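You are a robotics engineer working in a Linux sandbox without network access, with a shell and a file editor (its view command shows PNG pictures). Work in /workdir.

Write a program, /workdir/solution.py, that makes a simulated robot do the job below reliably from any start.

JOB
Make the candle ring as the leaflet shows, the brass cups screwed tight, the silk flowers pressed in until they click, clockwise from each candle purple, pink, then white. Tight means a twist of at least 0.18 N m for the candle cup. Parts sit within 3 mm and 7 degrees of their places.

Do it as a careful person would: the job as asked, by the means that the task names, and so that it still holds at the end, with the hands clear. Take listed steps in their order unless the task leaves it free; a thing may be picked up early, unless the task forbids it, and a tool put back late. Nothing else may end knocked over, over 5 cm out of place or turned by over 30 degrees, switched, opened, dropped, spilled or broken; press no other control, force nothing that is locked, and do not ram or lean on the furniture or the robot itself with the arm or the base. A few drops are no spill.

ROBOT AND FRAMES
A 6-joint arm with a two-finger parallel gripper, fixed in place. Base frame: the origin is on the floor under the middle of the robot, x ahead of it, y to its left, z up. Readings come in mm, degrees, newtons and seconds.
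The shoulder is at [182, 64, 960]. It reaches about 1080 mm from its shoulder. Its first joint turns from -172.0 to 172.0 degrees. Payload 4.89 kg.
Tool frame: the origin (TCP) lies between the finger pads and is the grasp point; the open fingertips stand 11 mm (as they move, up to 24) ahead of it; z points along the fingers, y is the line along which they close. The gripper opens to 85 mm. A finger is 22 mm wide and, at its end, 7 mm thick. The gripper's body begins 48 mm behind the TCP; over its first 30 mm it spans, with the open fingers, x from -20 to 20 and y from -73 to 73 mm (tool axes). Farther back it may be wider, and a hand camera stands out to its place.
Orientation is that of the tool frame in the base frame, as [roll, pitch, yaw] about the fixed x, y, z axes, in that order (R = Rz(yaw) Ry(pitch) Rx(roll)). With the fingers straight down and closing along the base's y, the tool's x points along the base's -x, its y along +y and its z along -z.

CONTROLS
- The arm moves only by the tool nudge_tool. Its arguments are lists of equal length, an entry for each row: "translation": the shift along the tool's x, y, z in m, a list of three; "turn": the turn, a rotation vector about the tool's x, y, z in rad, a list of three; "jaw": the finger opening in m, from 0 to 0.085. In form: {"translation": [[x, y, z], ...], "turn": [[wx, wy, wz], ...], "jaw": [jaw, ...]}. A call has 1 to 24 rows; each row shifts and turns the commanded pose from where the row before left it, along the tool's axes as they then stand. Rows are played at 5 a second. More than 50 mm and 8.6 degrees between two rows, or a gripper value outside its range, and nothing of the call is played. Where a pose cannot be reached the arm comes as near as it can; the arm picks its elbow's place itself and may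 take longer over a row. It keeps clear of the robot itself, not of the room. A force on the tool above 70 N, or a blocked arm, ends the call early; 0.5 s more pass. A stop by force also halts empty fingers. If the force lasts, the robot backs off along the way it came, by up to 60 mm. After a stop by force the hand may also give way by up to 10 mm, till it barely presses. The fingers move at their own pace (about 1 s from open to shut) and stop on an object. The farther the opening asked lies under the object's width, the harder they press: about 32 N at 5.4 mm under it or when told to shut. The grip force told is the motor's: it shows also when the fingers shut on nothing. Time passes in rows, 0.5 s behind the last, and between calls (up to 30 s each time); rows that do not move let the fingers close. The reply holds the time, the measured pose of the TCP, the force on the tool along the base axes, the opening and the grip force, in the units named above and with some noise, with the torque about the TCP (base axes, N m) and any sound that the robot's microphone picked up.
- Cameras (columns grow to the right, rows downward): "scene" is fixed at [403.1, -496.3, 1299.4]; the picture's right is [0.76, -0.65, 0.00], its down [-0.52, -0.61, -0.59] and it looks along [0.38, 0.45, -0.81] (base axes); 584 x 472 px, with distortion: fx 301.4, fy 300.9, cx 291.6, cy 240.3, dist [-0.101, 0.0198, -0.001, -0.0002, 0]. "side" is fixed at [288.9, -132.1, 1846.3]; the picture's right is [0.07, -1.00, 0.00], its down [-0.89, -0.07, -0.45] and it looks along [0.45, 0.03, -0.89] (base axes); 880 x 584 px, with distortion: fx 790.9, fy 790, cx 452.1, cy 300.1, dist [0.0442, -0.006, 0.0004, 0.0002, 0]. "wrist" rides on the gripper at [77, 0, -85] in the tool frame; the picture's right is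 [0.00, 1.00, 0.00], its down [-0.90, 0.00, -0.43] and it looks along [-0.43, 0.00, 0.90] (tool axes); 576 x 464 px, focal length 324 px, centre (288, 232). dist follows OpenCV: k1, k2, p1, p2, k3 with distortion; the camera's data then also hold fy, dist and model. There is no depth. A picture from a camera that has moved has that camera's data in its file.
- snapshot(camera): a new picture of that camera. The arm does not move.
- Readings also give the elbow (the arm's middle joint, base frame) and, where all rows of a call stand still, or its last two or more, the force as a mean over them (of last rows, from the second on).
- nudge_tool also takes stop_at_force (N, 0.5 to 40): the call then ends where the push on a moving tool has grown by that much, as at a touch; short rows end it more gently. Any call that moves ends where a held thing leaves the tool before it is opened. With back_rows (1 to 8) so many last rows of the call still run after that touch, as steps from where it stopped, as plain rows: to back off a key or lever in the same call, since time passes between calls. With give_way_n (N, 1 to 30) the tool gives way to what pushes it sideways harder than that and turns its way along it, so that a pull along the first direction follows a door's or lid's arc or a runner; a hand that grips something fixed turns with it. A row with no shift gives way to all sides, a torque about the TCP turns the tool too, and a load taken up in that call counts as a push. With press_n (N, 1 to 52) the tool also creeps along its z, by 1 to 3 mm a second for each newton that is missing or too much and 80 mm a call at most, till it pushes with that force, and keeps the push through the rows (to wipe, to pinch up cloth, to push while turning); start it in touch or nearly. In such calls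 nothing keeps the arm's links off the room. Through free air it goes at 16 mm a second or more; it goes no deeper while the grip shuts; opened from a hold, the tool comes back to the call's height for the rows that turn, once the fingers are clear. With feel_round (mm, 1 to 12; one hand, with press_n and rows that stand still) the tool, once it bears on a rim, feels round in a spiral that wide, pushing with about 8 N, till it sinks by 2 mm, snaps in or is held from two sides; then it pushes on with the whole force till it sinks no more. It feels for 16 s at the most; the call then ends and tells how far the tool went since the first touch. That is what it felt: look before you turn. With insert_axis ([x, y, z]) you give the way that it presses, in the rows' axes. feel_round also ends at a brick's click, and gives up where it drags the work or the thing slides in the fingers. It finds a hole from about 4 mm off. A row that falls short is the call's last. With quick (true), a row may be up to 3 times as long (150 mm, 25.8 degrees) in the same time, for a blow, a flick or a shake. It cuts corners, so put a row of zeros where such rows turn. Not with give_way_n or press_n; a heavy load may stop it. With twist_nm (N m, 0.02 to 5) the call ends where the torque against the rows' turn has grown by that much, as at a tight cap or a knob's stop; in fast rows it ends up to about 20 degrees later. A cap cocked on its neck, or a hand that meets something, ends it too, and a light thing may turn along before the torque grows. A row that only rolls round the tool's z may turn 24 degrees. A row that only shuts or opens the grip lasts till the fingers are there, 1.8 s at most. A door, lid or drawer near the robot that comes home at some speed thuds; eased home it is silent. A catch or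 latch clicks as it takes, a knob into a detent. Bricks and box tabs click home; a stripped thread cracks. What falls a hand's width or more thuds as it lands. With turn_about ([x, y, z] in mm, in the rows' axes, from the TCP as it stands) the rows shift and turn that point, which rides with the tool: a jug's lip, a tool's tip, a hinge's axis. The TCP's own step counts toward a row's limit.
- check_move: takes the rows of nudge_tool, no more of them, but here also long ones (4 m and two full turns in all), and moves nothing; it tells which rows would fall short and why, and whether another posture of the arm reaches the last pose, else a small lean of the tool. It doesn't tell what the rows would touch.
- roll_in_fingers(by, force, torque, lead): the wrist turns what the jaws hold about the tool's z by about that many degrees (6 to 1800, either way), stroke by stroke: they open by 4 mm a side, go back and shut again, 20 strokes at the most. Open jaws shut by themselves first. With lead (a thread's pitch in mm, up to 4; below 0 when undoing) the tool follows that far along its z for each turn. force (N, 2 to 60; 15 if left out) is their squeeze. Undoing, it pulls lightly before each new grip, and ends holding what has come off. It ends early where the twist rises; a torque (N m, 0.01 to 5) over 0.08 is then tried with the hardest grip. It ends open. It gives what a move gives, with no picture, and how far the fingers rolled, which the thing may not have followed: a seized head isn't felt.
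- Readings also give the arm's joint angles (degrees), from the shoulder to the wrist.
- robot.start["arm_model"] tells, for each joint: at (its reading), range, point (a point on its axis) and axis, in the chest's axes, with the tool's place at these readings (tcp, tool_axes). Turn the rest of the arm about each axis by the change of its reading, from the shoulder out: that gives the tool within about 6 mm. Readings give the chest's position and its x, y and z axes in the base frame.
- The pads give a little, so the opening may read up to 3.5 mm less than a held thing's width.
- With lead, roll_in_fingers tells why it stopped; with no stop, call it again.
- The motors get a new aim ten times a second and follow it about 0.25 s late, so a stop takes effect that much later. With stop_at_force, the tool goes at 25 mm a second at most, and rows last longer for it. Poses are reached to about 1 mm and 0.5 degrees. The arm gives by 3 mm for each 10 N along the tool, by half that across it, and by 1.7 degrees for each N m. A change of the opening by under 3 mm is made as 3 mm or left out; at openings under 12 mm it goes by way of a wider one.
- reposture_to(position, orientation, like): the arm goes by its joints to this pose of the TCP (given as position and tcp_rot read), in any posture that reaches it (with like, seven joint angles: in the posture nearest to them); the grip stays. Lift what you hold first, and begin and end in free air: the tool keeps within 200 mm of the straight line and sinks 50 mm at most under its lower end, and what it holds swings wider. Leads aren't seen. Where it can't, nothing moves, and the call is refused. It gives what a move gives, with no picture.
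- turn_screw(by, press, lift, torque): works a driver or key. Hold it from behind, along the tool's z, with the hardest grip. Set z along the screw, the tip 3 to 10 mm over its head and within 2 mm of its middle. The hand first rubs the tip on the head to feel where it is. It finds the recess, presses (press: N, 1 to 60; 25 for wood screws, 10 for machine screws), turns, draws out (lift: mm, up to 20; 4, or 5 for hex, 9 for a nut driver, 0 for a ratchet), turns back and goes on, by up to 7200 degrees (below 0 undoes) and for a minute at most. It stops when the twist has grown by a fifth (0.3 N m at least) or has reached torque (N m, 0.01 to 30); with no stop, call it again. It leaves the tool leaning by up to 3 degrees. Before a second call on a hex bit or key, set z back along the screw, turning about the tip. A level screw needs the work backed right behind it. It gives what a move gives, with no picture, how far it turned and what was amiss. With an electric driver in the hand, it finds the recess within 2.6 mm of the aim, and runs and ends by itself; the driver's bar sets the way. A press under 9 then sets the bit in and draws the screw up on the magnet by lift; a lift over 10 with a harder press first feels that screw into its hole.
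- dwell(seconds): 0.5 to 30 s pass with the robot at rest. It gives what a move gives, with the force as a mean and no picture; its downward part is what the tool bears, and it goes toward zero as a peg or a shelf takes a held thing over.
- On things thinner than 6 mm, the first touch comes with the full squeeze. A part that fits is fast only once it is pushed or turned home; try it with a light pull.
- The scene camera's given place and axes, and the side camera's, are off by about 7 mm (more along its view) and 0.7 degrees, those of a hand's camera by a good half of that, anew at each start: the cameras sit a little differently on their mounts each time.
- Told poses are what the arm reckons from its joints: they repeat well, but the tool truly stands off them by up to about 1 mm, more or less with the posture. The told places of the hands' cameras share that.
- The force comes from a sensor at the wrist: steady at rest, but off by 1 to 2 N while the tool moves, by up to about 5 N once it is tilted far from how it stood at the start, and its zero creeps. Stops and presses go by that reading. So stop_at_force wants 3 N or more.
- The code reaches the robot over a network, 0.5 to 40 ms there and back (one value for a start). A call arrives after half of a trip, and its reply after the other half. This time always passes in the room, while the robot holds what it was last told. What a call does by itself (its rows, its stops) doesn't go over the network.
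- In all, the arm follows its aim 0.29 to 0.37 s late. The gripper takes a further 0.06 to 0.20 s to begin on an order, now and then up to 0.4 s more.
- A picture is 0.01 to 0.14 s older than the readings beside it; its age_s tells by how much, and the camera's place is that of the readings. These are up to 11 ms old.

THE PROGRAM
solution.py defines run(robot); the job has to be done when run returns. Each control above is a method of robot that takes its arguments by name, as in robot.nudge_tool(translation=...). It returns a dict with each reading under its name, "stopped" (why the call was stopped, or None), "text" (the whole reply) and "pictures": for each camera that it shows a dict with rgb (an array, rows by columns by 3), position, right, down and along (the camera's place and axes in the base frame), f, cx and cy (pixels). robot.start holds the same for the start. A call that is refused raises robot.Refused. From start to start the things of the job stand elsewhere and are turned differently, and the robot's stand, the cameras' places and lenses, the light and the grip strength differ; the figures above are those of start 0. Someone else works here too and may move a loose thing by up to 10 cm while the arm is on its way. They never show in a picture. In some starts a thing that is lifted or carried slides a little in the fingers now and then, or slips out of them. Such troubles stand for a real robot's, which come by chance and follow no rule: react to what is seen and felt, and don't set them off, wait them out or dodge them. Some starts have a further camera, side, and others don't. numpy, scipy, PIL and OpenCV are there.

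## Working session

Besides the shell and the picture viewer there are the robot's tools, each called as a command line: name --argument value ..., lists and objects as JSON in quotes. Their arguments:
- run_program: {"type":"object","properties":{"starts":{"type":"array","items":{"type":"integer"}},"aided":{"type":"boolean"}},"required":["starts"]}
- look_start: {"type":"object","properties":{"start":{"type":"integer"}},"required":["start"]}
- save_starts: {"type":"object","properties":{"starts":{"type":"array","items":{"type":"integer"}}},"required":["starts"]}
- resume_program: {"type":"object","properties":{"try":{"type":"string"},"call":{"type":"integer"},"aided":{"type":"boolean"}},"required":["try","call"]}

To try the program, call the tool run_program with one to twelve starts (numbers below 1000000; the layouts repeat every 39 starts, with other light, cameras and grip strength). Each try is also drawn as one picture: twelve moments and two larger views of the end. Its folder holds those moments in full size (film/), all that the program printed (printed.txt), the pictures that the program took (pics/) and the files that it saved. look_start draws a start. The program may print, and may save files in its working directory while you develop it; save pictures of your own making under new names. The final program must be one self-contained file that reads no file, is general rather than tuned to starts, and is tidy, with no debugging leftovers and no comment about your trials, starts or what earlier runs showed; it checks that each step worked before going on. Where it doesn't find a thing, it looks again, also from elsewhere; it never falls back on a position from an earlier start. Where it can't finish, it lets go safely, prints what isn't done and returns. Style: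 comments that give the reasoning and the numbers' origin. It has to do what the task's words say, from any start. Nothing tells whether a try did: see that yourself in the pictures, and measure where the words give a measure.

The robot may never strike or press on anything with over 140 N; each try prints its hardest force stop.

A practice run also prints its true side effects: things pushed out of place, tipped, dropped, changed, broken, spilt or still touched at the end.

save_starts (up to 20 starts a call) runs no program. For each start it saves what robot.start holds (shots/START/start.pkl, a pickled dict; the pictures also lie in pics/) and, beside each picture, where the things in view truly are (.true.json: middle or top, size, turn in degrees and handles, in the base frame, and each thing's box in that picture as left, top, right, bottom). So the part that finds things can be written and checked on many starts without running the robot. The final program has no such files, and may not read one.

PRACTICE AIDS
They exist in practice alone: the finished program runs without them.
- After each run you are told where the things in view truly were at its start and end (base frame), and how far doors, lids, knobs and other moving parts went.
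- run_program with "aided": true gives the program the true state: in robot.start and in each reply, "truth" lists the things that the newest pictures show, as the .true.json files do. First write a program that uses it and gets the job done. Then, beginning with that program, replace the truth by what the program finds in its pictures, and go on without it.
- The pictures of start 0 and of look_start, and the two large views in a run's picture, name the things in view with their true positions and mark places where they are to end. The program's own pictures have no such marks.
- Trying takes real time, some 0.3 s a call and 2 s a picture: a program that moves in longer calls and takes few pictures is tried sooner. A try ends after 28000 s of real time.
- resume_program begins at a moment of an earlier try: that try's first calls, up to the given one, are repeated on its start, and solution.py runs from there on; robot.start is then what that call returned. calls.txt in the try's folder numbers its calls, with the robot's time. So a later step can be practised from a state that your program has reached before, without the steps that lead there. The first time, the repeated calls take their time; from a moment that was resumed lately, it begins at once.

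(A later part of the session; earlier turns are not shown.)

```bash
cd /workdir && cat src/d_see.py
```

```text
# ---------------------------------------------------------------- pictures

def ramp(value, zero, one):
    return np.clip((value - zero) / (one - zero), 0, 1)


def blur(image, sigma):
    return cv2.GaussianBlur(image, (0, 0), sigma)


def disc(radius):
    return cv2.getStructuringElement(cv2.MORPH_ELLIPSE, (2 * radius + 1, 2 * radius + 1))


def fill_hull(canvas, points, value):
    """Fill the convex hull of picture points, to an eighth of a pixel."""
    fixed = np.clip(points * 8, -3e4, 3e4).round().astype(np.int32)
    cv2.fillConvexPoly(canvas, cv2.convexHull(fixed), value, cv2.LINE_8, 3)


class Camera:
    """The wrist camera's lens, its mount in the tool frame, and its white balance."""

    def __init__(self, picture, p, axes):
        self.focal = np.array([picture["f"], picture.get("fy") or picture["f"]])
        self.centre = np.array([picture["cx"], picture["cy"]], float)
        self.place = axes.T @ (np.array(picture["position"]) - p)
        told = np.column_stack([picture["right"], picture["down"], picture["along"]])
        self.frame = Rotation.from_matrix(axes.T @ told).as_matrix()
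        self.grey = np.ones(3)

    def balance(self, pixels):
        """Take the middle colour of some pixels for grey."""
        grey = np.median(np.reshape(pixels, (-1, 3)), 0) + 0.5
        self.grey = grey / grey[1]

    @property
    def sight(self):
        """The line, in the tool frame, through the middle of what the fingers leave free."""
        return self.frame @ unit([0, -0.13, 1])


class View:
    """A wrist picture with the tool's pose, and how likely each pixel shows each material."""

    def __init__(self, camera, rgb, p, axes, opening):
        self.camera, self.rgb, self.p, self.axes, self.opening = camera, rgb, p, axes, opening
        self.shape = rgb.shape[:2]

    @property
    def eye(self):
        return self.p + self.axes @ self.camera.place

    def project(self, points):
        local = (points - self.eye) @ (self.axes @ self.camera.frame)
        return self.camera.centre + self.camera.focal * local[..., :2] / np.maximum(local[..., 2:], 5)

    def ray(self, pixels):
        flat = (np.asarray(pixels, float) - self.camera.centre) / self.camera.focal
        local = np.concatenate([flat, np.ones_like(flat[..., :1])], -1)
        return unit(local @ (self.axes @ self.camera.frame).T)

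    def on_level(self, pixels, z):
        ray = self.ray(pixels)
        return self.eye + ray * (z - self.eye[2]) / np.minimum(ray[..., 2:], -0.05)

    def sample(self, image, points):
        """An image's values at a grid of points in space; zero outside the picture."""
        pixels = self.project(points).astype(np.float32)
        return cv2.remap(image, pixels[..., 0], pixels[..., 1], cv2.INTER_LINEAR)

    def shows(self, spot, radius):
        return self.sample(self.clear, level_grid(spot, radius, radius)).min() > 0.9

    def shows_part(self, part):
        """Whether a part's main colour lies all along where its axis should be."""
        material, piece = PIECES[part.kind][-1]
        points = part.at(np.linspace(piece[0][0] + 8, part.length - 5, 12))[None]
        return self.sample(self.maps[material], points).mean() > 0.6

    @cached_property
    def clear(self):
        """One where the gripper does not hide the scene."""
        half, tip = self.opening / 2, tip_reach(self.opening)
        finger = [(11.8, half - 0.5, half + 8, tip + 1), (12, half - 0.5, half + 14, tip - 20),
                  (14, half - 0.5, half + 20, tip - 38)]
        links = [(15, half - 0.5, half + 20, tip - 32), (20, half - 1, half + 27, tip - 50),
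                 (20, half - 6, 66, -58)]
        clear = np.ones(self.shape, np.float32)
        for side in (1, -1):
            for body in (finger, links):
                corners = [(sx * x, side * y, z) for x, *ys, z in body for y in ys for sx in (1, -1)]
                fill_hull(clear, self.project(self.p + np.array(corners) @ self.axes.T), 0.0)
        return clear

    @cached_property
    def maps(self):
        """Likelihoods from two log colour ratios, which exposure and shade hardly change.

        With the bench as grey, (red, yellow) measure about: moss (-0.23, 0.69), a collar's
        leaves (-0.17, 0.47), its hub and the stems (-0.22, 0.3), brass (0.25, 1.0), wood
        (0.19, 0.39), wax (0.04, 0.12), pink (0.45, 0.07), purple (0.5, -0.12), white
        petals (0, 0.05 to 0.14); texture tells these from wax.
        """
        r, g, b = np.moveaxis(np.log(blur(self.rgb / self.camera.grey, 0.8) + 6), -1, 0)
        red, yellow = r - g, (r + g) / 2 - b
        hue = np.degrees(np.arctan2(yellow, red))
        strength = np.hypot(red, yellow)
        # Petals show both ridges and creases, which a shadow or an edge does not.
        light = (r + g) / 2
        ridges, creases = (blur(cv2.morphologyEx(light, kind, disc(4)), 2.5)
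                           for kind in (cv2.MORPH_TOPHAT, cv2.MORPH_BLACKHAT))
        rough = np.minimum(ridges, creases)
        olive = ramp(blur(yellow - red, 1.2), 0.022, 0.045) * ramp(red, 0.11, 0.07) * ramp(red, -0.13, -0.05)
        green, bluish = ramp(red, -0.05, -0.13), ramp(hue, 114, 119)
        moss = (1 - bluish) * ramp(yellow, 0.55, 0.63)
        # Pink and purple part at a hue of about 0; in deep shade both look warmer.
        rosy = ramp(hue - np.interp(r, (3.0, 4.0, 4.8), (8, 0, -4)), -2, 2)
        # Wax is the brightest thing here, and loses its tint where it is overexposed.
        glare = ramp(blur(self.rgb.max(-1), 0.8).astype(float), 243, 250)
        maps = {
            "green": green,
            "stem": green * (1 - moss),
            "hub": green * bluish,
            "leaf": green * (1 - bluish - moss),
            "brass": ramp(yellow, 0.48, 0.64) * ramp(red, 0.0, 0.08) * ramp(hue + 25 * yellow, 66, 74),
            "wood": ramp(strength, 0.24, 0.34) * ramp(strength, 0.66, 0.54)
                    * ramp(np.abs(hue - 64), 14, 8),
            "wax": np.maximum(ramp(yellow, 0.05, 0.09) * ramp(np.abs(hue - 72), 30, 18), glare)
                   * ramp(yellow, 0.3, 0.2),
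            "pink": ramp(red, 0.11, 0.19) * ramp(hue, 52, 44) * rosy,
            "purple": ramp(red, 0.12, 0.24) * (1 - rosy),
            "white": cv2.morphologyEx(ramp(rough, 0.008, 0.018) * olive, cv2.MORPH_OPEN, disc(2)),
        }
        return {name: (image * self.clear).astype(np.float32) for name, image in maps.items()}


def level_grid(centre, half, step):
    """A level square grid of points about a centre; rows run along x, columns along y."""
    half = np.broadcast_to(half, 2)
    x, y = (np.arange(-h, h + step / 2, step) for h in half)
    return centre + np.stack(np.broadcast_arrays(x[:, None], y[None, :], 0.0), -1)


def hollowness(view, grid, radius):
    """How much darker than its surround a round spot is, at each point of a level grid."""
    cells = radius / norm(grid[0, 1] - grid[0, 0])
    light = view.sample(view.rgb[..., 1].astype(np.float32), grid)
    around = blur(light, cells)
    in_sight = blur(view.sample(view.clear, grid), cells) > 0.97
    return (around - blur(light, cells / 2)) / (around + 3) * in_sight


def dark_dot(view, guess, within, radius=3.3):
    """The middle of a dark round hole in a level face near a guess, or None."""
    grid = level_grid(guess, within + 3 * radius, 0.25)
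    depth = hollowness(view, grid, radius)
    peak = np.unravel_index(np.argmax(np.where(norm(grid - guess) < within, depth, -np.inf)),
                            depth.shape)
    round_it = depth[peak[0] - 2:peak[0] + 3, peak[1] - 2:peak[1] + 3]
    if depth[peak] < 0.1 or round_it.max() > depth[peak] or round_it.min() <= 0:
        return None
    return grid[peak]


def triangulate(eyes, rays):
    """The point nearest to some lines of sight."""
    across = np.eye(3) - rays[:, :, None] * rays[:, None, :]
    return np.linalg.solve(across.sum(0), np.einsum("nij,nj->i", across, eyes))


# -------------------------------------------------------------------- ring

def spot_ring(view):
    """The ring's middle on the bench, roughly, from its outline's size; None if not seen whole."""
    green = cv2.morphologyEx((view.maps["green"] > 0.4).astype(np.uint8), cv2.MORPH_CLOSE, disc(1))
    green = cv2.morphologyEx(green, cv2.MORPH_OPEN, disc(4))
    outlines, family = cv2.findContours(green, cv2.RETR_CCOMP, cv2.CHAIN_APPROX_NONE)
    holes = [k for k in range(len(outlines)) if family[0, k, 3] >= 0]
    if not holes:
        return None
    hole = max(holes, key=lambda k: cv2.contourArea(outlines[k]))
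    # Lay both edges on a level 1 m under the camera; the known size then gives the true one.
    inner, outer = (view.on_level(outlines[k][:, 0], view.eye[2] - 1000)
                    for k in (hole, family[0, hole, 3]))
    middle = inner.mean(0)
    inner, outer = (np.median(norm(edge - middle)) for edge in (inner, outer))
    if not 0.28 < inner / outer < 0.58 or outer < 170:
        return None
    return view.eye + (middle - view.eye) * (RING_RADIUS + RING_HALF_WIDTH) / outer - 12 * UP


class Ring:
    """The ring's pose, and what has been fitted to its twelve places, counted clockwise."""

    DOT = SOCKET_TOP - 0.5    # the height at which a socket's hole looks darkest

    def __init__(self, centre):
        self.centre, self.yaw = np.array(centre, float), 0.0
        self.fitted = {place: [] for place in range(12)}

    def place(self, number, height=0.0):
        return self.centre + RING_RADIUS * heading(self.yaw - 30.0 * number) + height * UP

    def open_sockets(self):
        return [k for k in range(12) if k % 4 and not self.fitted[k]]

    def seated(self, kind, number):
        return Part(kind, self.place(number, SEAT[kind]))

    def parts(self):
        return [self.seated(kind, k) for k, kinds in self.fitted.items() for kind in kinds]

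    def shows(self, kind, spot):
        """Whether a fitted part of a kind is what shows at a spot."""
        own = [k for k, kinds in self.fitted.items() if kind in kinds]
        reach = 45.0 if kind == "candle" else 24.0
        return any(norm((spot - self.place(k))[:2]) < reach for k in own)

    def landmarks(self):
        """The cup or flower at each place that has one."""
        return {k: self.seated(kind, k) for k, kinds in self.fitted.items() for kind in kinds
                if kind == "cup" or kind in FLOWERS}

    def find(self, view):
        """Coarse pose from one picture: the band gives the middle, what stands on it the turn."""
        landmarks = self.landmarks()
        colours = {"green", "brass"} | {part.colour for part in landmarks.values()}
        grid = level_grid(self.centre + 12 * UP, 330, 2.0)
        seen = view.sample(view.clear, grid)
        covered = view.sample(np.max([view.maps[name] for name in colours], 0), grid) - 0.5 * seen
        out = norm(level_grid(np.zeros(3), 180, 2.0)) - RING_RADIUS
        band = np.where(np.abs(out) < RING_HALF_WIDTH, 1.0, -1.0 * (out < RING_HALF_WIDTH + 14))
        match = cv2.filter2D(covered, -1, band.astype(np.float32), borderType=cv2.BORDER_CONSTANT)
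        peak = np.unravel_index(match.argmax(), match.shape)
        if match[peak] < 0.12 * np.abs(band).sum():
            raise Trouble("the ring is not in sight")
        self.centre[:2] = grid[peak][:2]

        # Then try all turns, and shifts of up to 16 mm, for the right look of all twelve places.
        def evidence(place):
            if place in landmarks:
                part = landmarks[place]
                grid = level_grid(np.r_[self.centre[:2], part.middle[2]], 140, 1.0)
                shown = blur(view.sample(view.maps[part.colour], grid), 9.0)
                return shown * (2 if part.kind == "cup" else 1)
            if place % 4:
                dots = hollowness(view, level_grid(self.centre + self.DOT * UP, 140, 1.0), 3.3)
                return blur(cv2.dilate(np.clip(dots, 0, 0.25), disc(1)), 1.0) * 4
            grid = level_grid(self.centre + (STUD_TOP - 5) * UP, 140, 1.0)
            return 2 * blur(view.sample(view.maps["brass"], grid), 3.0)

        yaws = self.yaw + np.arange(-60, 60, 0.5)
        votes = np.zeros((len(yaws), 33, 33))
        for place in range(12):
            image = evidence(place)
            corners = (RING_RADIUS * heading(yaws - 30 * place)[:, :2] + 124).round().astype(int)
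            votes += [image[i:i + 33, j:j + 33] for i, j in corners]
        best = np.unravel_index(votes.argmax(), votes.shape)
        if votes[best] < 1.5:
            raise Trouble("the ring's studs are not in sight")
        self.yaw = yaws[best[0]]
        self.centre[:2] += np.array(best[1:]) - 16.0

    def follow(self, view, *screens):
        """Find the ring anew, in case it has been moved."""
        before = self.centre.copy(), self.yaw
        try:
            self.find(view)
            if not self.track(view, *screens):
                raise Trouble("the ring's places are not in sight")
        except Trouble:
            self.centre, self.yaw = before
            raise

    def dots(self, view, within):
        found = {k: dark_dot(view, self.place(k, self.DOT), within) for k in self.open_sockets()}
        return {k: dot for k, dot in found.items() if dot is not None}

    def in_view(self, view, number, height, screens):
        """Whether a picture shows a place, past the fingers, its neighbours and other screens."""
        point = self.place(number, height)
        others = [part for part in self.parts() if part.kind != "collar"
                  and norm((part.foot - point)[:2]) > 1]
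        beam = np.linspace(point, view.eye, 40)[:, None]
        return view.shows(point, 8) and not any(
            np.any(norm(beam - balls[:, :3]) < balls[:, 3])
            for balls in (part.balls() for part in others + list(screens)))

    def shift_onto(self, marks, eye):
        """Move the pose onto measured places, each (spot, its error); those that then agree.

        A picture tells nothing along its lines of sight, so there the old pose counts:
        between two looks the ring creeps by a millimetre or two.
        """
        before = np.r_[self.centre[:2], self.yaw]

        def misses(pose):
            self.centre[:2], self.yaw = pose[:2], pose[2]
            off = [np.cross(np.r_[(self.place(k) - spot)[:2], 0], unit(spot - eye)) / error
                   for k, (spot, error) in marks.items()]
            return np.r_[np.ravel(off), (pose - before) / [2.0, 2.0, 1.0]]

        off = misses(least_squares(misses, before, loss="soft_l1").x)
        return [k for k, miss in zip(marks, off[:-3].reshape(-1, 3)) if norm(miss) < 3]

    def track(self, view, *screens):
        """Trim the pose by the holes, cups and flowers in a picture; false if they are not there."""
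        expected = [k for k in self.open_sockets() if self.in_view(view, k, self.DOT, screens)]
        marks = {k: (dot, 0.4) for k, dot in self.dots(view, 5.0).items() if k in expected}
        for k, part in self.landmarks().items() if len(marks) < 4 else ():
            if self.in_view(view, k, part.middle[2] - self.centre[2], screens):
                expected.append(k)
                model = Silhouette(part.kind, [view], self.centre[2] + SOCKET_TOP)
                found = model.climb(lambda x: part.moved([*x, 0]), (0, 0), (2, 2), 3)[1]
                if model.match(found)[0] > 0.3 and norm(found.foot - part.foot) < 8:
                    marks[k] = (found.middle, 0.6 if part.kind == "cup" else 1.5)
        before = self.centre.copy(), self.yaw
        if len(self.shift_onto(marks, view.eye)) >= 0.45 * len(expected):
            return True
        self.centre, self.yaw = before
        return False


def calibrate(camera, ring, views):
    """Fit the camera's mount and the ring's pose to the socket holes seen from all sides."""
    sightings = []
    for view in views:
        ring.find(view)
        sightings += [(view, k, view.project(dot)) for k, dot in ring.dots(view, 5.5).items()]
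    if len(sightings) < 5 * len(views):
        raise Trouble("too few of the ring's sockets were seen")
    place, frame = camera.place, camera.frame

    def misses(x):
        camera.place = place + x[:3]
        camera.frame = frame @ Rotation.from_rotvec(x[3:6], degrees=True).as_matrix()
        ring.centre[:2], ring.yaw = x[6:8], x[8]
        off = [view.project(ring.place(k, ring.DOT)) - pixel for view, k, pixel in sightings]
        # Holes are read to 0.3 px; the mount is told to some 4 mm and 0.4 degrees.
        return np.r_[np.ravel(off) / 0.3, x[:3] / 4, x[3:6] / 0.4]

    fit = least_squares(misses, np.r_[np.zeros(6), ring.centre[:2], ring.yaw], loss="soft_l1")
    if np.median(np.abs(misses(fit.x))) > 3:
        raise Trouble("the camera's pictures of the ring do not agree")
```

```bash
cd /workdir && cat src/e_find.py
```

```text
# ------------------------------------------------------------ finding parts

class Model:
    """Scores poses of one kind of part against some pictures."""

    def score(self, part):
        raise NotImplementedError

    def climb(self, pose, start, steps, halvings=4, cost=lambda x: 0.0):
        """Pattern search over the numbers that `pose` turns into a part; (score, part)."""
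        x, steps = np.array(start, float), np.diag(np.array(steps, float))
        best = self.score(pose(x)) - cost(x)
        for _ in range(halvings):
            for _ in range(12):
                before = best
                for step in steps:
                    for trial in (x + step, x - step):
                        score = self.score(pose(trial)) - cost(trial)
                        if score > best:
                            x, best = trial, score
                            break
                if best == before:
                    break
            steps = steps / 2
        return best, pose(x)

    def loosen(self, part, halvings=4):
        """The best pose near a given one, whatever holds it up; (score, part)."""
        return self.climb(lambda x: part.moved(x[:3], x[3:]), np.zeros(5), (3, 3, 3, 8, 8), halvings)


class Silhouette(Model):
    """Scores poses of one kind of part by how its drawn outline matches some pictures.

    A pixel inside the outline counts for the pose if it shows the piece's material and
    against it if not. The same material in a band just outside counts against it too,
    so that nothing fits into a larger thing of its colour.
    """

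    BAND = 3.0
    STEM_WEIGHT = 3.0    # a stem is small but tells which way its flower points

    def __init__(self, kind, views, hidden_below=-np.inf):
        self.kind, self.views, self.hidden_below = kind, views, hidden_below
        materials = list(dict.fromkeys(material for material, _ in PIECES[kind]))
        weights = [self.STEM_WEIGHT, 1.0] if kind in FLOWERS else [1.0]
        # Things that may stand in front of the part count neither way.
        screens = {"wax", *FLOWERS, *["wood"] * (kind == "cup")} - set(materials)
        if kind in ("white", "candle"):
            screens -= {"white", "wax"}    # the two are too alike to screen each other
        # Layer 0 is empty; each material then has one layer for its band and one for its inside.
        self.layers, self.open = [], []
        for view in views:
            unscreened = view.clear - sum(view.maps[name] for name in screens)
            self.open.append(np.max([unscreened] + [view.maps[name] for name in materials], 0))
            layers = [0 * view.clear]
            for material, weight in zip(materials, weights):
                shown = view.maps[material]
                layers += [-weight * shown, weight * (2 * shown - self.open[-1])]
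            self.layers.append(layers)
        self.worth = np.r_[0, np.ravel([(0, weight) for weight in weights])]
        circle = heading(np.arange(0, 360, 22.5))
        self.shapes = []    # layer, points in the part's frame
        for grow in (self.BAND, 0.0):
            for material, piece in PIECES[kind]:
                height, radius = np.array(piece, float).T
                height[[0, -1]] += -grow, grow
                points = (radius + grow)[:, None, None] * 1.01 * circle + height[:, None, None] * UP
                self.shapes.append((2 * materials.index(material) + 1 + (grow == 0),
                                    points.reshape(-1, 3)))
        self.points = np.vstack([points for _, points in self.shapes])
        self.cuts = np.cumsum([len(points) for _, points in self.shapes])[:-1]

    def draw(self, part, view):
        """The layers' numbers in a window of the picture, and that window."""
        points = part.spots(self.points)
        points[:, 2] = np.maximum(points[:, 2], self.hidden_below)
        pixels = view.project(points)
        low = np.clip(np.floor(pixels.min(0)), 0, view.shape[::-1]).astype(int)
        high = np.clip(np.ceil(pixels.max(0)) + 1, 0, view.shape[::-1]).astype(int)
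        canvas = np.zeros(np.maximum(high - low, 0)[::-1], np.uint8)
        if canvas.size:
            shapes = list(zip([layer for layer, _ in self.shapes], np.split(pixels - low, self.cuts)))
            count = len(shapes) // 2
            nearest_last = 1 if (view.eye - part.middle) @ part.axis > 0 else -1
            for layer, hull in shapes[:count] + shapes[count:][::nearest_last]:
                fill_hull(canvas, hull, layer)
        return canvas, np.s_[low[1]:high[1], low[0]:high[0]]

    def score(self, part):
        total = 0.0
        for view, layers in zip(self.views, self.layers):
            canvas, window = self.draw(part, view)
            for layer in range(1, len(layers) if canvas.size else 0):
                total += layers[layer][window][canvas == layer].sum()
        return total

    def swivel(self, part):
        """The best pose of a flower with its head near this one's, wherever its stem points."""
        height = np.mean([h for h, _ in PIECES[self.kind][-1][1]])
        head = part.at(height)
        axes = [tilted(tilt, yaw) for tilt in range(10, 180, 20)
                for yaw in np.arange(0, 360, 20 / np.sin(np.radians(tilt)))]
        poses = sorted((Part(self.kind, head - height * axis, axis) for axis in axes), key=self.score)
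        return max((self.loosen(pose, 3) for pose in [part] + poses[-3:]), key=lambda fit: fit[0])[1]

    def match(self, part):
        """The score as a share of the best possible, for each picture."""
        shares = []
        for view, layers, unscreened in zip(self.views, self.layers, self.open):
            canvas, window = self.draw(part, view)
            got = sum(layers[layer][window][canvas == layer].sum() for layer in range(len(layers)))
            worth = self.worth[canvas]
            shares.append(got / max((worth * unscreened[window]).sum(), 0.4 * worth.sum(), 30))
        return np.array(shares)


class Rosette(Model):
    """Scores poses of a collar, on any ground and either way up.

    Its leaves are irregular, so no outline is drawn. They lie in a shallow dish round
    the hub, and all pictures have to agree on which points of that dish are leaf.
    """

    CIRCLE = heading(np.arange(0, 360, 4))

    def __init__(self, views):
        self.views = views
        self.images = [np.dstack([view.maps["leaf"], view.maps["hub"], view.clear,
                                  np.log(view.rgb[..., 1] + np.float32(6))]) for view in views]
        radii = np.arange(14, 36, 1.5)[:, None, None]
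        self.dish = radii * self.CIRCLE + np.interp(radii, (14, 20, 26), (4.5, 5.7, 6.7)) * UP
        # Two circles inside the hole in the hub's face, and three on the face itself.
        self.face = np.array([1.0, 2.2, 5.0, 7.5, 10.0])[:, None, None] * self.CIRCLE

    def facing(self, part):
        return unit([view.eye - part.middle for view in self.views]) @ part.axis

    def match(self, part):
        """For each picture, how well the leaves and the hub match, from 0 to about 1."""
        samples = [view.sample(image, part.spots(np.vstack([self.face + part.length * top * UP, self.dish])))
                   for view, image, top in zip(self.views, self.images, self.facing(part) > 0)]
        leaf, hub, clear, light = np.moveaxis(samples, -1, 0)
        hole = ramp(light[:, 2].mean(1) - light[:, :2].mean((1, 2)), 0, 0.8)
        leaf, clear = leaf[:, 5:], clear[:, 5:]
        agreed = (leaf * clear).sum(0) / np.maximum(clear.sum(0), 0.01)
        # Leaves cover some 60 % of the dish.
        leaves = ((leaf - 1.2 * np.abs(leaf - agreed)) * clear).mean((1, 2))
        leaves /= 0.6 * np.maximum(clear.mean((1, 2)), 0.5)
        hub = hub[:, 2:5].mean((1, 2)) * (0.6 + 0.4 * hole)
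        return (np.minimum(leaves, 1) + hub) / 2

    def score(self, part):
        # Seen edge-on, any green streak would match.
        return np.mean(self.match(part) * ramp(np.abs(self.facing(part)), 0.1, 0.55))

    def rise(self, part):
        """How far the leaves rise from hub to tips: 2 mm, or -2 upside down.

        Each band of the dish lies at the height where its edges agree best in all pictures.
        """
        reds = [blur(np.log(view.rgb[..., 0] + np.float32(6)), 0.6) for view in self.views]
        edges = [red - blur(red, 2.5) for red in reds]
        heights = np.arange(0, 12, 0.25)

        def level(radii):
            band = radii[:, None, None] * self.CIRCLE
            return heights[np.argmin([
                np.std([view.sample(image, part.spots(band + height * UP))
                        for view, image in zip(self.views, edges)], 0).mean() for height in heights])]

        return level(np.arange(24, 36, 0.5)) - level(np.arange(13, 18, 0.5))

    def gap(self, part):
        """The direction from the hub to a gap between the six leaves."""
        leaf = sum(view.sample(view.maps["leaf"], part.spots(self.dish[4:13])).sum(0) for view in self.views)
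        wave = leaf @ np.exp(6j * np.radians(bearing(self.CIRCLE)))
        return part.spots(heading(np.angle(wave, deg=True) / 6 + 30)) - part.foot


class Bench:
    """What stands on the bench: the loose parts, their wooden holders and the leaflet."""

    def __init__(self, ring):
        self.ring = ring
        self.parts, self.holders, self.leaflet = [], [], None
        self.duds = []    # spots where a closer look did not bear out a find
        # Points known to lie over the bench.
        self.extent = (ring.centre + 155 * heading(np.arange(0, 360, 30)))[:, :2]

    @property
    def level(self):
        return self.ring.centre[2]

    def floor(self, spot):
        """The height of what a part at a spot rests on, and whether that is a holder."""
        for centre, yaw, half, top in self.holders:
            if np.all(np.abs((spot - centre) @ turn(UP, yaw))[:2] < half - 6):
                return top, True
        on_moss = abs(norm((spot - self.ring.centre)[:2]) - RING_RADIUS) < RING_HALF_WIDTH - 10
        return self.level + MOSS_TOP * on_moss, False

    def bears(self, collar):
        """Whether a collar lies flat on the bare bench; only there is its tilt known exactly."""
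        return collar.axis[2] > 0.999 and collar.lowest() < self.level + 1

    def obstacles(self, without=None):
        """The shapes to keep clear of, one loose part left out."""
        shapes, ring = Obstacles(self.level), self.ring
        shapes.front = self.extent[:, 0].min()
        # Felt with a fingertip: the moss, and the leaves that slope off it on both sides.
        shapes.posts += [(*ring.centre[:2], half, self.level + top, RING_RADIUS - 2)
                         for half, top in ((45, MOSS_TOP + 2.5), (52, 15))]
        shapes.posts += [(*ring.place(k)[:2], 8, self.level + STUD_TOP, 0) for k in range(12)]
        for part in self.parts + ring.parts():
            if part is not without:
                shapes.posts += part.posts()
        shapes.blocks += self.holders
        if self.leaflet is not None:
            shapes.solids.append(self.leaflet)
        # What lies beyond the work is not mapped: keep low things and walls at bay there.
        for way in (heading(0), heading(90), heading(-90)):
            end = (self.extent @ way[:2]).max()
            shapes.solids.append(np.array([np.r_[-way, -end - 130], np.r_[UP, self.level + 200]]))
            shapes.solids.append(np.array([np.r_[-way, -end - (220 if way[0] > 0.5 else 330)]]))
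        return shapes

    def stations(self, obstacles, near, count=4):
        """Roomy spots on the bench, well inside the area where things were seen to stand."""
        grid = level_grid(self.ring.centre, (300, 620), 15).reshape(-1, 3)
        outline = cv2.convexHull(self.extent.astype(np.float32))
        inside = np.array([cv2.pointPolygonTest(outline, (x, y), True) for x, y, _ in grid])
        free = np.minimum(obstacles.gaps(grid, 0), inside + 25)
        out = norm(grid[:, :2])
        merit = (np.minimum(free, 85) - 0.25 * np.maximum(np.abs(out - 690) - 110, 0)
                 - 0.02 * norm(grid - near))
        merit[free < 40] = -np.inf
        spots = []
        while len(spots) < count and np.isfinite(merit.max()):
            spots.append(grid[merit.argmax()])
            merit[norm(grid - spots[-1]) < 70] = -np.inf
        return spots

    def fit(self, kind, spot, views, halvings=4):
        """The resting pose near a spot that best matches the pictures; (matches, part)."""
        if kind == "collar":
            return self.fit_collar(spot, views, halvings)
        floor, in_holder = self.floor(spot)
        model = Silhouette(kind, views, floor)
        blank = Part(kind, spot)
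        sunk = SUNK.get(kind, 0.0) * in_holder

        def standing(x):
            return Part(kind, [x[0], x[1], floor - sunk])

        def leaning(x):
            return blank.resting([x[0], x[1], floor], tilted(x[3] if len(x) > 3 else tilt, x[2]))

        fits = [model.climb(standing, spot[:2], (4, 4), halvings)]
        for tilt in REST_TILTS[kind]:
            starts = [np.r_[spot[:2], yaw] for yaw in range(0, 360 if tilt < 180 else 1, 20)]
            starts.sort(key=lambda x: -model.score(leaning(x)))
            # A cup's two ends look alike until it is well centred, so try it both ways round.
            for start in [starts[0]] + [starts[0] + [0, 0, 180]] * (kind == "cup" and tilt < 180):
                if kind in FLOWERS:
                    score, part = model.climb(leaning, np.r_[start, tilt], (4, 4, 12, 10), halvings)
                else:
                    score, part = model.climb(leaning, start, (4, 4, 12), halvings)
                if kind not in FLOWERS or part.tilt > 40:
                    # Seen from its head, a lying flower is much like a standing one.
                    fits.append((score - (0.07 if kind in FLOWERS else 0.02) * abs(score), part))
        score, part = max(fits, key=lambda fit: fit[0])
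        if halvings > 2 and (part.tilt > 0 or model.match(part).min() < 0.35):
            # It may lean on something; close pictures from two sides can tell.
            free_score, free = model.loosen(part, halvings)
            if kind in FLOWERS:
                free_score, free = Silhouette(kind, views).loosen(model.swivel(free), halvings)
            if free_score > score + 0.15 * abs(score):
                part = free
        return model.match(part), part

    def fit_collar(self, spot, views, halvings):
        """Like `fit`. A collar that has been dropped may lean on things or lie upside down."""
        model, blank = Rosette(views), Part("collar", spot)
        score, part = model.climb(lambda x: Part("collar", [*x, self.floor(np.r_[x, 0])[0]]),
                                  spot[:2], (4, 4), halvings + 1)
        fits = [model.loosen(part, halvings)]
        if fits[0][0] < 0.6:
            tilts = (30, 65) if halvings > 2 else (30,)
            axes = [UP] + [tilted(tilt, yaw) for tilt in tilts for yaw in range(0, 360, 60)]
            fits += [model.loosen(blank.resting([*spot[:2], self.level + height], axis), 2)
                     for axis in axes for height in (0, MOSS_TOP)]
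        free_score, free = model.loosen(max(fits, key=lambda fit: fit[0])[1], halvings)
        if free_score > score + 0.06:
            part = free
        if part.axis[2] < 0:
            part = part.flipped()
        if halvings > 2 and model.rise(part) < 0:
            part = part.flipped()
            part.gap = model.gap(part)
        return model.match(part), part

    def recentre(self, part, views):
        """A part shifted over its support to match the pictures; (matches, part)."""
        model = (Rosette(views) if part.kind == "collar" else
                 Silhouette(part.kind, views, self.floor(part.middle)[0]))
        part = model.climb(lambda x: part.moved([*x, 0]), (0, 0), (2, 2))[1]
        return model.match(part), part

    def in_sight(self, views, grid):
        """For each picture, where on a grid the fingers and the leaflet leave the view free."""
        sights = [view.sample(view.clear, grid) for view in views]
        if self.leaflet is not None:
            front, sides = self.leaflet[0], self.leaflet[1:]
            behind = grid @ front[:3] - front[3]
            for view, sight in zip(views, sights):
                ahead = view.eye @ front[:3] - front[3]
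                cross = view.eye + (grid - view.eye) * (ahead / (ahead - np.minimum(behind, 0)))[..., None]
                sight *= (behind > 0) | ((cross @ sides[:, :3].T - sides[:, 3]).max(-1) > -8)
        return sights

    def spots(self, kind, views, centre, half):
        """Where patches of a kind's colour and size show in all pictures, the clearest first."""
        step = 2.5
        material = PIECES[kind][-1][0]
        found = []
        for heights, radius in PATCHES[kind]:
            shown = []
            for height in heights:
                grid = level_grid(np.r_[centre[:2], self.level + height], half, step)
                sights = self.in_sight(views, grid)
                maps = [view.sample(view.maps[material], grid) for view in views]
                shown.append(sum(a * b for a, b in zip(maps, sights)) / (sum(sights) + 0.2))
            shown = np.min(shown, 0).astype(np.float32)
            patch = blur(shown, 0.6 * radius / step) - blur(shown, 1.5 * radius / step)
            peaks = (patch == cv2.dilate(patch, disc(int(24 / step)))) & (patch > 0.1)
            found += zip(patch[peaks], grid[peaks])
        spots = []
        for _, spot in sorted(found, key=lambda pair: -pair[0]):
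            if all(norm((spot - other)[:2]) > 20 for other in spots):
                spots.append(spot)
        return spots

    def best_views(self, views, spot, count=3):
        """The nearest pictures that show the surroundings of a spot."""
        grid = level_grid(spot, 25, 12.5)
        clear = [view for view, sight in zip(views, self.in_sight(views, grid)) if sight.mean() > 0.9]
        return sorted(clear, key=lambda view: norm(view.eye - spot))[:count]

    def find_holders(self, views):
        step = 2.5
        self.holders = []
        for top, areas in ((BOARD_TOP, (2.5e4, 7e4)), (STAND_TOP, (6e3, 2e4))):
            grid = level_grid(self.ring.centre + [60, 0, top], (340, 700), step)
            wood, bare = 0.0, 0.0
            for view, sight in zip(views, self.in_sight(views, grid)):
                covered = sum(view.maps[name] for name in ("wax",) + FLOWERS)
                wood = wood + view.sample(view.maps["wood"], grid) * sight
                bare = bare + view.sample(np.clip(1 - covered - view.maps["wood"], 0, 1), grid) * sight
            mask = cv2.morphologyEx((wood > 2 * bare + 0.3).astype(np.uint8), cv2.MORPH_OPEN, disc(2))
            mask = cv2.morphologyEx(mask, cv2.MORPH_CLOSE, disc(3))
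            for outline in cv2.findContours(mask, cv2.RETR_EXTERNAL, cv2.CHAIN_APPROX_NONE)[0]:
                points = grid[outline[:, 0, 1], outline[:, 0, 0], :2].astype(np.float32)
                centre, size, yaw = cv2.minAreaRect(points)
                if areas[0] < size[0] * size[1] < areas[1]:
                    self.holders.append((np.r_[centre, 0], yaw, np.array(size) / 2 + 1,
                                         self.level + top))

    def find_leaflet(self, views):
        """Triangulate print that several pictures show, and box in the sheet that it lies on."""
        sift = cv2.SIFT_create(contrastThreshold=0.02)
        marks = [sift.detectAndCompute(cv2.cvtColor(view.rgb, cv2.COLOR_RGB2GRAY),
                                       (view.clear > 0).astype(np.uint8)) for view in views]
        points = []
        for i, j in combinations(range(len(views)), 2):
            eyes = np.array([views[i].eye, views[j].eye])
            if not 60 < norm(eyes[0] - eyes[1]) < 330 or not (marks[i][0] and marks[j][0]):
                continue
            for pair in cv2.BFMatcher(crossCheck=True).match(marks[i][1], marks[j][1]):
                rays = np.array([views[i].ray(marks[i][0][pair.queryIdx].pt),
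                                 views[j].ray(marks[j][0][pair.trainIdx].pt)])
                if angle_between(*rays) > 8:
                    point = triangulate(eyes, rays)
                    if angle_between(point - eyes, rays).max() < 0.2:
                        points.append(point)
        points = np.reshape(points, (-1, 3))
        offset = points - self.ring.centre
        points = points[(offset[:, 0] > 100) & (offset[:, 2] > 15) & (norm(offset) < 700)]
        if len(points) < 25:
            return
        trios = points[np.random.default_rng(0).integers(len(points), size=(600, 3))]
        normals = unit(np.cross(trios[:, 1] - trios[:, 0], trios[:, 2] - trios[:, 0]))
        near = np.abs(np.einsum("nk,nmk->nm", normals, points - trios[:, :1])) < 3
        upright = (np.abs(normals[:, 2]) < 0.8) & (norm(normals) > 0.5)
        sheet = points[near[np.argmax(near.sum(1) * upright)]]
        if len(sheet) < 25:
            return
        middle = sheet.mean(0)
        normal = np.linalg.svd(sheet - middle, full_matrices=False)[2][2]
        normal *= np.sign((views[0].eye - middle) @ normal)
        along = unit(np.cross(UP, normal))
        sheet = sheet[np.abs((sheet - middle) @ along) < 230]
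        # The print stops some 20 mm short of the sheet's edges.
        self.leaflet = np.array([np.r_[normal, normal @ middle + 2]] + [
            np.r_[way, (sheet @ way).max() + 24] for way in (along, -along, UP)])

    def may_lie_at(self, kind, spot):
        """False for spots in or behind the leaflet, and at fitted parts of the same kind."""
        if self.leaflet is not None and np.max(self.leaflet[:, :3] @ spot - self.leaflet[:, 3]) < 8:
            return False
        return not self.ring.shows(kind, spot)

    def survey(self, views, missing):
        """Find the holders and as many loose parts as are still missing; true if all were found."""
        self.find_holders(views)
        found = []
        for kind, count in missing.items():
            # Beyond this the arm does not reach.
            spots = self.spots(kind, views, self.ring.centre + [30, 0, 0], (310, 660)) if count else []
            for spot in [spot for spot in spots if self.may_lie_at(kind, spot)][:count + 4]:
                chosen = self.best_views(views, spot)
                if chosen:
                    matches, part = self.fit(kind, spot, chosen, halvings=2)
                    doubts = sum(norm(part.middle - dud) < 25 for dud in self.duds)
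                    if matches.mean() > SURE[kind] and self.may_lie_at(kind, part.middle):
                        found.append((matches.mean() - 0.15 * doubts, part))
        self.parts, wanted = [], dict(missing)
        for _, part in sorted(found, key=lambda pair: -pair[0]):
            if wanted[part.kind] and all(norm(part.middle - other.middle) > 24 for other in self.parts):
                self.parts.append(part)
                wanted[part.kind] -= 1
        corners = [centre + turn(UP, yaw) @ [sx * half[0], sy * half[1], 0]
                   for centre, yaw, half, _ in self.holders for sx in (1, -1) for sy in (1, -1)]
        self.extent = np.vstack([self.extent] + [spot[:2] for spot in corners]
                                + [part.middle[:2] for part in self.parts])
        return not any(wanted.values()) and len(self.holders) >= 2 and self.leaflet is not None
```

```bash
cd /workdir && cat src/f_job.py
```

```text
# --------------------------------------------------------------------- job

# The leaflet's steps in order: a kind of part, and how many places clockwise from a stud it goes.
STEPS = (("collar", 0), ("cup", 0), ("pink", 2), ("purple", 1), ("white", 3), ("candle", 0))


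class Job:
    def __init__(self, robot):
        self.robot = robot
        self.arm = Arm(robot)
        self.planner = Planner(self.arm)
        self.camera = Camera(robot.start["pictures"]["wrist"], self.arm.p, self.arm.axes)
        self.ring = self.bench = None
        self.todo = [(kind, stud + offset) for kind, offset in STEPS for stud in (0, 4, 8)]
        self.surveys = 0
        self.held = None       # the part in the fingers, in the tool frame
        self.grasp = None
        self.plumb = UP        # the line, in the tool frame, along which its foot is well known

    # ------------------------------------------------------------- looking

    def look(self):
        arm = self.arm
        reply = self.robot.snapshot(camera="wrist")
        arm.listen(reply)
        return View(self.camera, reply["pictures"]["wrist"]["rgb"], arm.p, arm.axes, arm.width)

    def look_at(self, target, distance, slope, obstacles, line=None, **wishes):
        line = self.camera.sight if line is None else line
        self.arm.travel(*self.planner.viewpoint(target, self.camera.place, line, distance,
                                                obstacles, slope, **wishes), obstacles)
        return self.look()

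    def look_from(self, eye, axes, obstacles):
        """A picture from a camera position, or from as near to it as the arm reaches."""
        p = eye - axes @ self.camera.place
        options = p + np.arange(0, 300, 15)[:, None] * unit((self.arm.kinematics.base - p) * [1, 1, 0])
        ok = self.arm.kinematics.joints(options, np.tile(axes, (len(options), 1, 1)))[1]
        self.arm.travel(options[np.argmax(ok)], axes, obstacles)
        return self.look()

    def overview(self, obstacles):
        """Pictures along the whole bench and of the leaflet; every second round from elsewhere."""
        centre, other = self.ring.centre, self.surveys % 2
        self.surveys += 1
        row = np.array([-440, -220, 0, 220, 440]) * (1.15 if other else 1.0)
        row = row[::-1] if self.arm.p[1] > centre[1] else row
        x, z, lean = (-110, 430, -4) if other else (-230, 460, 8)
        views = [self.look_from(centre + [x, y, z], tool_axes(0, lean), obstacles) for y in row]
        return views + [self.look_from(centre + [-130, y, 370], tool_axes(0, 32), obstacles)
                        for y in np.sign(row[-1]) * np.array([130, -130])]

    def missing(self):
        return {kind: sum(kind == wanted for wanted, _ in self.todo) for kind, _ in STEPS}

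    def chart(self, views):
        """Map the bench from an overview, adding one from elsewhere if something is not found."""
        self.bench.find_leaflet(views)
        if not self.bench.survey(views, self.missing()):
            views = views + self.overview(self.bench.obstacles())
            self.bench.find_leaflet(views)
            self.bench.survey(views, self.missing())

    def survey(self):
        views = self.overview(self.bench.obstacles())
        self.ring.follow(views[2])
        self.chart(views)

    def find_ring(self):
        """Look about from high up; nothing is known yet, so the hand does not sink."""
        arm = self.arm
        below = Obstacles(arm.p[2] - 60)
        for yaw, out in ((0, 330), (0, 480), (30, 400), (-30, 400), (0, 220), (60, 400), (-60, 400)):
            eye = arm.kinematics.base + out * heading(yaw) + 340 * UP
            view = self.look_from(eye, tool_axes(yaw, 10), below)
            self.camera.balance(view.rgb[view.clear > 0])    # most of it is bench and wall
            centre = spot_ring(view)
            if centre is not None:
                return centre
        raise Trouble("the ring was not found")

    def set_up(self):
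        """Find the ring, feel the bench's height in its middle, and calibrate the camera on it."""
        arm = self.arm
        self.ring = ring = Ring(self.find_ring())
        unknown = Obstacles(ring.centre[2] + 200)    # the candles stand 135 high
        views = self.overview(unknown)
        centres = [centre for centre in map(spot_ring, views[:5]) if centre is not None]
        ring.centre = np.median(centres + [ring.centre], 0)

        shut = tip_reach(0)
        arm.travel(ring.centre + 270 * UP, FINGERS_DOWN, unknown, 0.0)
        arm.line(ring.centre + (shut + 45) * UP)
        for by, step in ((-90, 4.0), (-10, 1.0)):
            if not arm.touch(by * UP, 4, step):
                raise Trouble("the bench was not felt")
            ring.centre[2] = arm.p[2] - shut
            arm.shift(4 * UP)
        arm.shift(110 * UP)

        self.camera.balance(views[2].sample(views[2].rgb.astype(np.float32), level_grid(ring.centre, 20, 2)))
        views = [View(self.camera, view.rgb, view.p, view.axes, view.opening) for view in views]
        bench = Bench(ring)
        bench.find_leaflet(views)
        bench.survey(views, self.missing())
        obstacles = bench.obstacles()
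        close = [self.look_at(ring.centre + SOCKET_TOP * UP, distance, slope, obstacles,
                              yaws=yaw + np.arange(-30, 31, 10))
                 for yaw, distance, slope in ((0, 290, 20), (90, 250, 12), (180, 290, 15), (-90, 250, 12))]
        calibrate(self.camera, ring, close)
        self.bench = Bench(ring)
        self.chart(views)

    def inspect(self, part):
        """Measure a loose part closely from several sides."""
        bench, views = self.bench, []
        obstacles = bench.obstacles()
        distance = 240 if part.kind == "candle" else 200
        # A leaning collar must not be seen edge-on in all pictures but one.
        for slope in (20, 20, 20) if part.kind == "collar" else (36, 36):
            unlike = [unit(part.middle - view.eye) for view in views]
            views.append(self.look_at(part.middle, distance, slope, obstacles, unlike=unlike))
        matches, found = bench.fit(part.kind, part.middle, views)
        if np.sort(matches)[-2] < SURE[part.kind]:
            bench.duds.append(part.middle)
            raise Trouble("the %s is not where it was" % part.kind)
        bench.parts[bench.parts.index(part)] = found
        return found

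    # ------------------------------------------------------------ handling

    def hold(self, held):
        self.held = held
        self.arm.load = None if held is None else held.balls()

    def carried(self):
        return self.held.carried_to(self.arm.p, self.arm.axes)

    def grip_fits(self):
        # The pads give, and a ragged head is not equally wide all round.
        return abs(self.arm.width - self.grasp.width) < (9 if self.grasp.width > 40 else 3)

    def check_grip(self):
        if not self.grip_fits():
            raise Trouble("the %s is not in the fingers as meant" % self.grasp.part.kind)

    def pick(self, part, grasp):
        arm, planner, bench = self.arm, self.planner, self.bench
        others = bench.obstacles(without=part)
        stance = planner.stance(grasp.part, part, grasp.opening, others)
        arm.travel(stance.p - planner.BACK * stance.axes[:, 2], stance.axes, bench.obstacles(),
                   grasp.opening)
        # A last look: somebody may have moved the part meanwhile.
        matches, found = bench.recentre(part, [self.look()])
        if matches[0] < SURE[part.kind] or norm(found.foot - part.foot) > 5:
            raise Trouble("the %s is not where it was" % part.kind)
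        found = part.moved((found.foot - part.foot) * (1 if part.kind == "collar" else 0.5))
        _, p, axes = planner.stance(grasp.part, found, grasp.opening, others, like=arm.axes)
        z = axes[:, 2]
        arm.settle(p - 30 * z, axes)
        if arm.touch(30 * z, 4, 5.0) and norm(arm.p - p) > 2.5:
            raise Trouble("the fingers met something on the way to the %s" % part.kind)
        arm.settle(p, axes)
        if part.kind == "collar":    # there is little to hold, so go down till the fingers touch
            arm.touch(-np.copysign(1.6, part.axis[2]) * part.axis, 3, 0.8)
        self.grasp, self.plumb = grasp, UP @ arm.axes
        arm.grip(0)
        if not self.grip_fits():
            self.let_go()
            raise Trouble("the fingers did not close on the %s" % part.kind)
        bench.parts.remove(part)
        held = found.seen_from(arm.p, arm.axes)
        self.hold(held.moved([0, -held.middle[1], 0]))    # the fingers centre what they take
        arm.shift(planner.LIFT * UP, 10)
        self.check_grip()

    def let_go(self):
        """Open the fingers and draw them back."""
        arm = self.arm
        arm.grip(self.grasp.opening)
        self.hold(None)
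        arm.shift(-self.planner.BACK * arm.axes[:, 2], 12)

    def hover(self, target, height, obstacles, like=None):
        """Bring the held part to a height over a pose; the tool's stance for that pose."""
        stance = self.planner.stance(self.held, target, self.grasp.opening, obstacles, like)
        if stance.room < -4:
            raise Trouble("no room to set the %s down" % target.kind)
        self.arm.travel(stance.p + height * UP, stance.axes, obstacles)
        self.check_grip()
        return stance

    def touch_down(self, rest):
        """Lower the held part onto the bench, allowing for its having slid in the fingers."""
        self.hover(rest, 30, self.bench.obstacles())
        felt = self.arm.touch(-48 * UP, 3, 2.0)
        self.check_grip()
        if not felt:
            raise Trouble("the bench was not felt under the %s" % rest.kind)

    def put_down(self, rest):
        self.touch_down(rest)
        part = self.carried().settled()
        self.arm.shift(0.8 * UP)
        self.let_go()
        self.bench.parts.append(part)
        return part

    def roomiest(self, axes):
        """The resting pose for the held part, with one of the given axes, that has most room."""
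        obstacles = self.bench.obstacles()
        rests = [self.held.resting(spot, axis) for axis in axes
                 for spot in self.bench.stations(obstacles, self.ring.centre)]
        if not rests:
            raise Trouble("no free spot on the bench")
        return max(rests, key=lambda rest: min(25, self.planner.stance(
            self.held, rest, self.grasp.opening, obstacles).room))

    def fetch(self, kind, number):
        """Take a part so that it can go to its place, regrasping it on the bench if need be."""
        bench, planner = self.bench, self.planner
        target = Part(kind, self.ring.place(number, SEAT[kind]))
        loose = [part for part in bench.parts if part.kind == kind]
        if not loose:
            raise Trouble("no %s was found" % kind)
        # The easiest first: each one taken makes room for the others.
        part = max(loose, key=lambda part: np.clip(
            planner.direct(part, target, bench.obstacles(part))[0], -20, 20) - norm(part.foot) / 100)
        for _ in range(6):
            part = self.inspect(part)
            others = bench.obstacles(without=part)
            room, grasp = planner.direct(part, target, others)
            if room >= planner.LEAST and (kind != "collar" or bench.bears(part)):
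                return self.pick(part, grasp)
            grasp, rest = planner.regrasp(part, target, bench.stations(others, part.middle), others)
            self.pick(part, grasp)
            part = self.put_down(rest)
        raise Trouble("the %s could not be turned for its place" % kind)

    def look_into_ring(self):
        """A picture of the whole ring, with the held part before the bare bench in its middle."""
        ring, reach = self.ring, self.held.foot - self.camera.place
        view = self.look_at(ring.centre, max(290, norm(reach) + 190), 0, self.bench.obstacles(), unit(reach))
        self.check_grip()
        if not ring.track(view, self.carried()):
            ring.follow(view, self.carried())
        return view

    def gauge(self):
        """Measure the part in the fingers; returns how far its foot was off.

        A picture gives no depth, so the foot is moved square to `plumb` as far as that
        works: its height was known when it stood on something.
        """
        held, view = self.held, self.look_into_ring()
        doubt = np.eye(3) - 0.9 * np.outer(self.plumb, self.plumb)
        ways = np.array([doubt @ way / (way @ doubt @ way)
                         for way in square_to(unit(held.foot - self.camera.place))])
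        model = Silhouette(held.kind, [view])

        def pose(x):
            part = held.moved(np.zeros(3), x[2:])
            part.foot = held.foot + x[:2] @ ways
            return part.carried_to(view.p, view.axes)

        # A swing of 2 degrees has to win 20 pixels; a cup or candle swings even less.
        stiff = 5.0 if held.kind in FLOWERS else 12.0
        part = model.climb(pose, np.zeros(4), (3, 3, 6, 6), 5, lambda x: stiff * x[2:] @ x[2:])[1]
        if model.match(part)[0] < SURE[held.kind]:
            raise Trouble("the %s is not in the fingers as meant" % held.kind)
        self.hold(part.seen_from(view.p, view.axes))
        return norm(self.held.foot - held.foot)

    def gauge_collar(self, view):
        """Measure a collar in the fingers by its hole, which shows against any ground."""
        held = self.held
        # Seen in a frame on the hub's top, the hole is a dot on a level face.
        hub = np.array([*square_to(held.axis), held.axis])
        on_hub = View(self.camera, view.rgb, -hub @ held.at(held.length - 0.5), hub, view.opening)
        dot = dark_dot(on_hub, np.zeros(3), 6)
        if dot is None:
            raise Trouble("the collar is not in the fingers as meant")
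        self.hold(held.moved(dot @ hub))

    def feel_length(self):
        """Touch the bench with the part's foot, to learn how far it has slid in the fingers."""
        self.touch_down(self.roomiest([UP]))
        self.plumb = UP @ self.arm.axes
        self.hold(self.held.moved((self.bench.level - self.carried().lowest()) * self.plumb))
        self.arm.shift(self.planner.LIFT * UP)

    # ------------------------------------------------------------- fitting

    def insert(self, number, offset):
        """Lower the held part into or onto its place; true once it is in.

        It aims farther from the camera by `offset`: along that line the foot is least well known.
        """
        arm, ring, kind = self.arm, self.ring, self.held.kind
        obstacles = self.bench.obstacles()
        travel = MOUTH[kind] - SEAT[kind]
        self.hover(ring.seated(kind, number), travel + 32, obstacles)
        view = self.look()
        if kind == "collar":
            self.gauge_collar(view)
        if not ring.track(view, self.carried()):
            return False
        seat = ring.seated(kind, number)
        seat.foot += offset * unit((seat.foot - view.eye) * [1, 1, 0])
        _, p, axes = self.planner.stance(self.held, seat, self.grasp.opening, obstacles, like=arm.axes)
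        arm.line(p + (travel + 10) * UP, axes, 10)
        arm.settle(p + (travel + 10) * UP, axes)
        arm.zero()
        arm.clicked = False

        def sunk():
            return ring.centre[2] + MOUTH[kind] - self.carried().foot[2]

        arm.touch(-(travel + 13) * UP, 3.5, 1.5)
        self.check_grip()
        if kind in FLOWERS:
            # A peg beside its socket sinks just as deep, so only the click counts.
            if not arm.clicked:
                arm.feel_for_hole(3, 18)
            for force in (26, 38):
                if not arm.clicked and 6 < sunk() < travel + 3:
                    arm.touch(-(4 + 0.3 * force) * UP, force, 1.0)    # the arm gives 0.3 mm a newton
            done = arm.clicked
        else:
            # A cup sinks 4 mm onto its stud before the thread begins.
            least, most = (2.2, 6.5) if kind == "cup" else (travel - 4, travel + 3)
            if sunk() < least:
                arm.feel_for_hole(4, 9)
            self.check_grip()
            done = least <= sunk() <= most
        if not done:
            arm.shift((travel + 32) * UP, 10)
        return done

    def screw_tight(self):
        """Roll the cup down its thread (1 mm pitch, four turns); false if it had to come off again."""
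        arm, cup, rolled = self.arm, self.held, 0.0
        height = arm.p[2]
        self.hold(None)    # on its thread it must not be taken for a load and carried off
        while rolled < 2700:
            crept = arm.p[2] - height + min(rolled / 360, 4)
            if crept > 4:    # the open hand has worked its way up the cup
                arm.jaw = self.grasp.opening
                arm.touch(-crept * UP)
            # 0.25 N m leaves a margin over the 0.18 asked for.
            reply = arm.take(self.robot.roll_in_fingers(by=900, force=25, torque=0.25, lead=1.0))
            rolled += max(reply["fingers rolled"], 100)
            if "rose to the torque" in (reply["stopped"] or ""):
                if rolled > 540:
                    return True
                break    # it has bound long before the thread's end, so it sits cocked
        arm.take(self.robot.roll_in_fingers(by=-min(rolled + 360, 1800), force=40, lead=-1.0))
        arm.grip(0)
        self.hold(cup)
        arm.shift(self.planner.LIFT * UP, 5)
        return False

    def in_place(self, steps):
        """Those of some fitted parts that a picture shows at their places, from one side or another."""
        obstacles, seen, sides = self.bench.obstacles(), set(), []
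        for attempt in range(4):
            doubtful = [self.ring.seated(*step) for step in steps if step not in seen]
            if not doubtful:
                break
            if attempt:
                middle = np.mean([part.middle for part in doubtful], 0)
                view = self.look_at(middle, 330, 25, obstacles, unlike=sides)
                sides.append(unit(middle - view.eye))
            else:
                view = self.look()
            seen.update(step for step in steps if view.shows_part(self.ring.seated(*step)))
        return seen

    def fit_part(self, kind, number):
        """One step of the leaflet. A cup proves itself by its torque, a flower by its click,
        a collar by sinking down its stud, and a candle by standing in a picture."""
        arm = self.arm
        self.fetch(kind, number)
        for attempt, offset in enumerate((0, 0, 0) if kind == "collar" else (0, 0, -4.5, 4.5)):
            if kind == "collar":
                if attempt:
                    self.look_into_ring()
            elif self.gauge() > 4 or attempt == 1:
                # It has slid in the fingers, or has missed once.
                self.feel_length()
                self.gauge()
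            if self.insert(number, offset) and (kind != "cup" or self.screw_tight()):
                break
        else:
            raise Trouble("the %s did not go into its place" % kind)
        if kind in ("collar", "candle"):
            arm.touch(-6 * UP, 8, 1.0)
        arm.unload()
        self.let_go()
        self.ring.fitted[number].append(kind)
        if kind == "candle" and not self.in_place([(kind, number)]):
            self.ring.fitted[number].remove(kind)
            raise Trouble("the candle did not stay in its cup")

    def recover(self):
        """Get the hand free and clear, setting down what it still holds."""
        arm = self.arm
        if self.held is None or arm.grip(0) < 4:
            self.hold(None)
            arm.shift(-30 * arm.axes[:, 2] + 15 * UP, 10)
            return
        self.grasp.width, self.grasp.opening = arm.width, arm.width + 14
        arm.shift(self.planner.LIFT * UP, 10)
        try:
            self.touch_down(self.roomiest(rest_axes(self.held.kind)))
        except Trouble:
            if self.grip_fits():
                arm.touch((self.bench.level - arm.p[2]) * UP, 3, 4.0)
        self.let_go()

    def persist(self, step, tries, prepare=None):
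        """Do a step, getting clear and preparing anew each time that it has failed."""
        for attempt in range(tries):
            try:
                if attempt:
                    self.recover()
                if attempt and prepare:
                    prepare()
                return step()
            except (Trouble, self.robot.Refused) as trouble:
                print("Looking again: %s." % trouble)
        self.recover()
        raise Trouble("a step failed %d times" % tries)

    def work(self):
        self.persist(self.set_up, 3)
        for _ in range(3):
            while self.todo:
                self.persist(lambda: self.fit_part(*self.todo[0]), 10, self.survey)
                self.todo.pop(0)
            # What is not screwed or clicked in could have been knocked out since.
            candles = [("candle", stud) for stud in (0, 4, 8)]
            self.todo = sorted(set(candles) - self.persist(lambda: self.in_place(candles), 2))
            if not self.todo:
                return
            for kind, number in self.todo:
                self.ring.fitted[number].remove(kind)


def run(robot):
    job = Job(robot)
    try:
        job.work()
    except (Trouble, robot.Refused) as trouble:
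        print("Stopped: %s." % trouble)
    job.arm.shift(60 * UP)
    if job.todo:
        print("Not fitted: " + ", ".join("%s at place %d" % step for step in job.todo))
    else:
        print("The candle ring is complete.")
```

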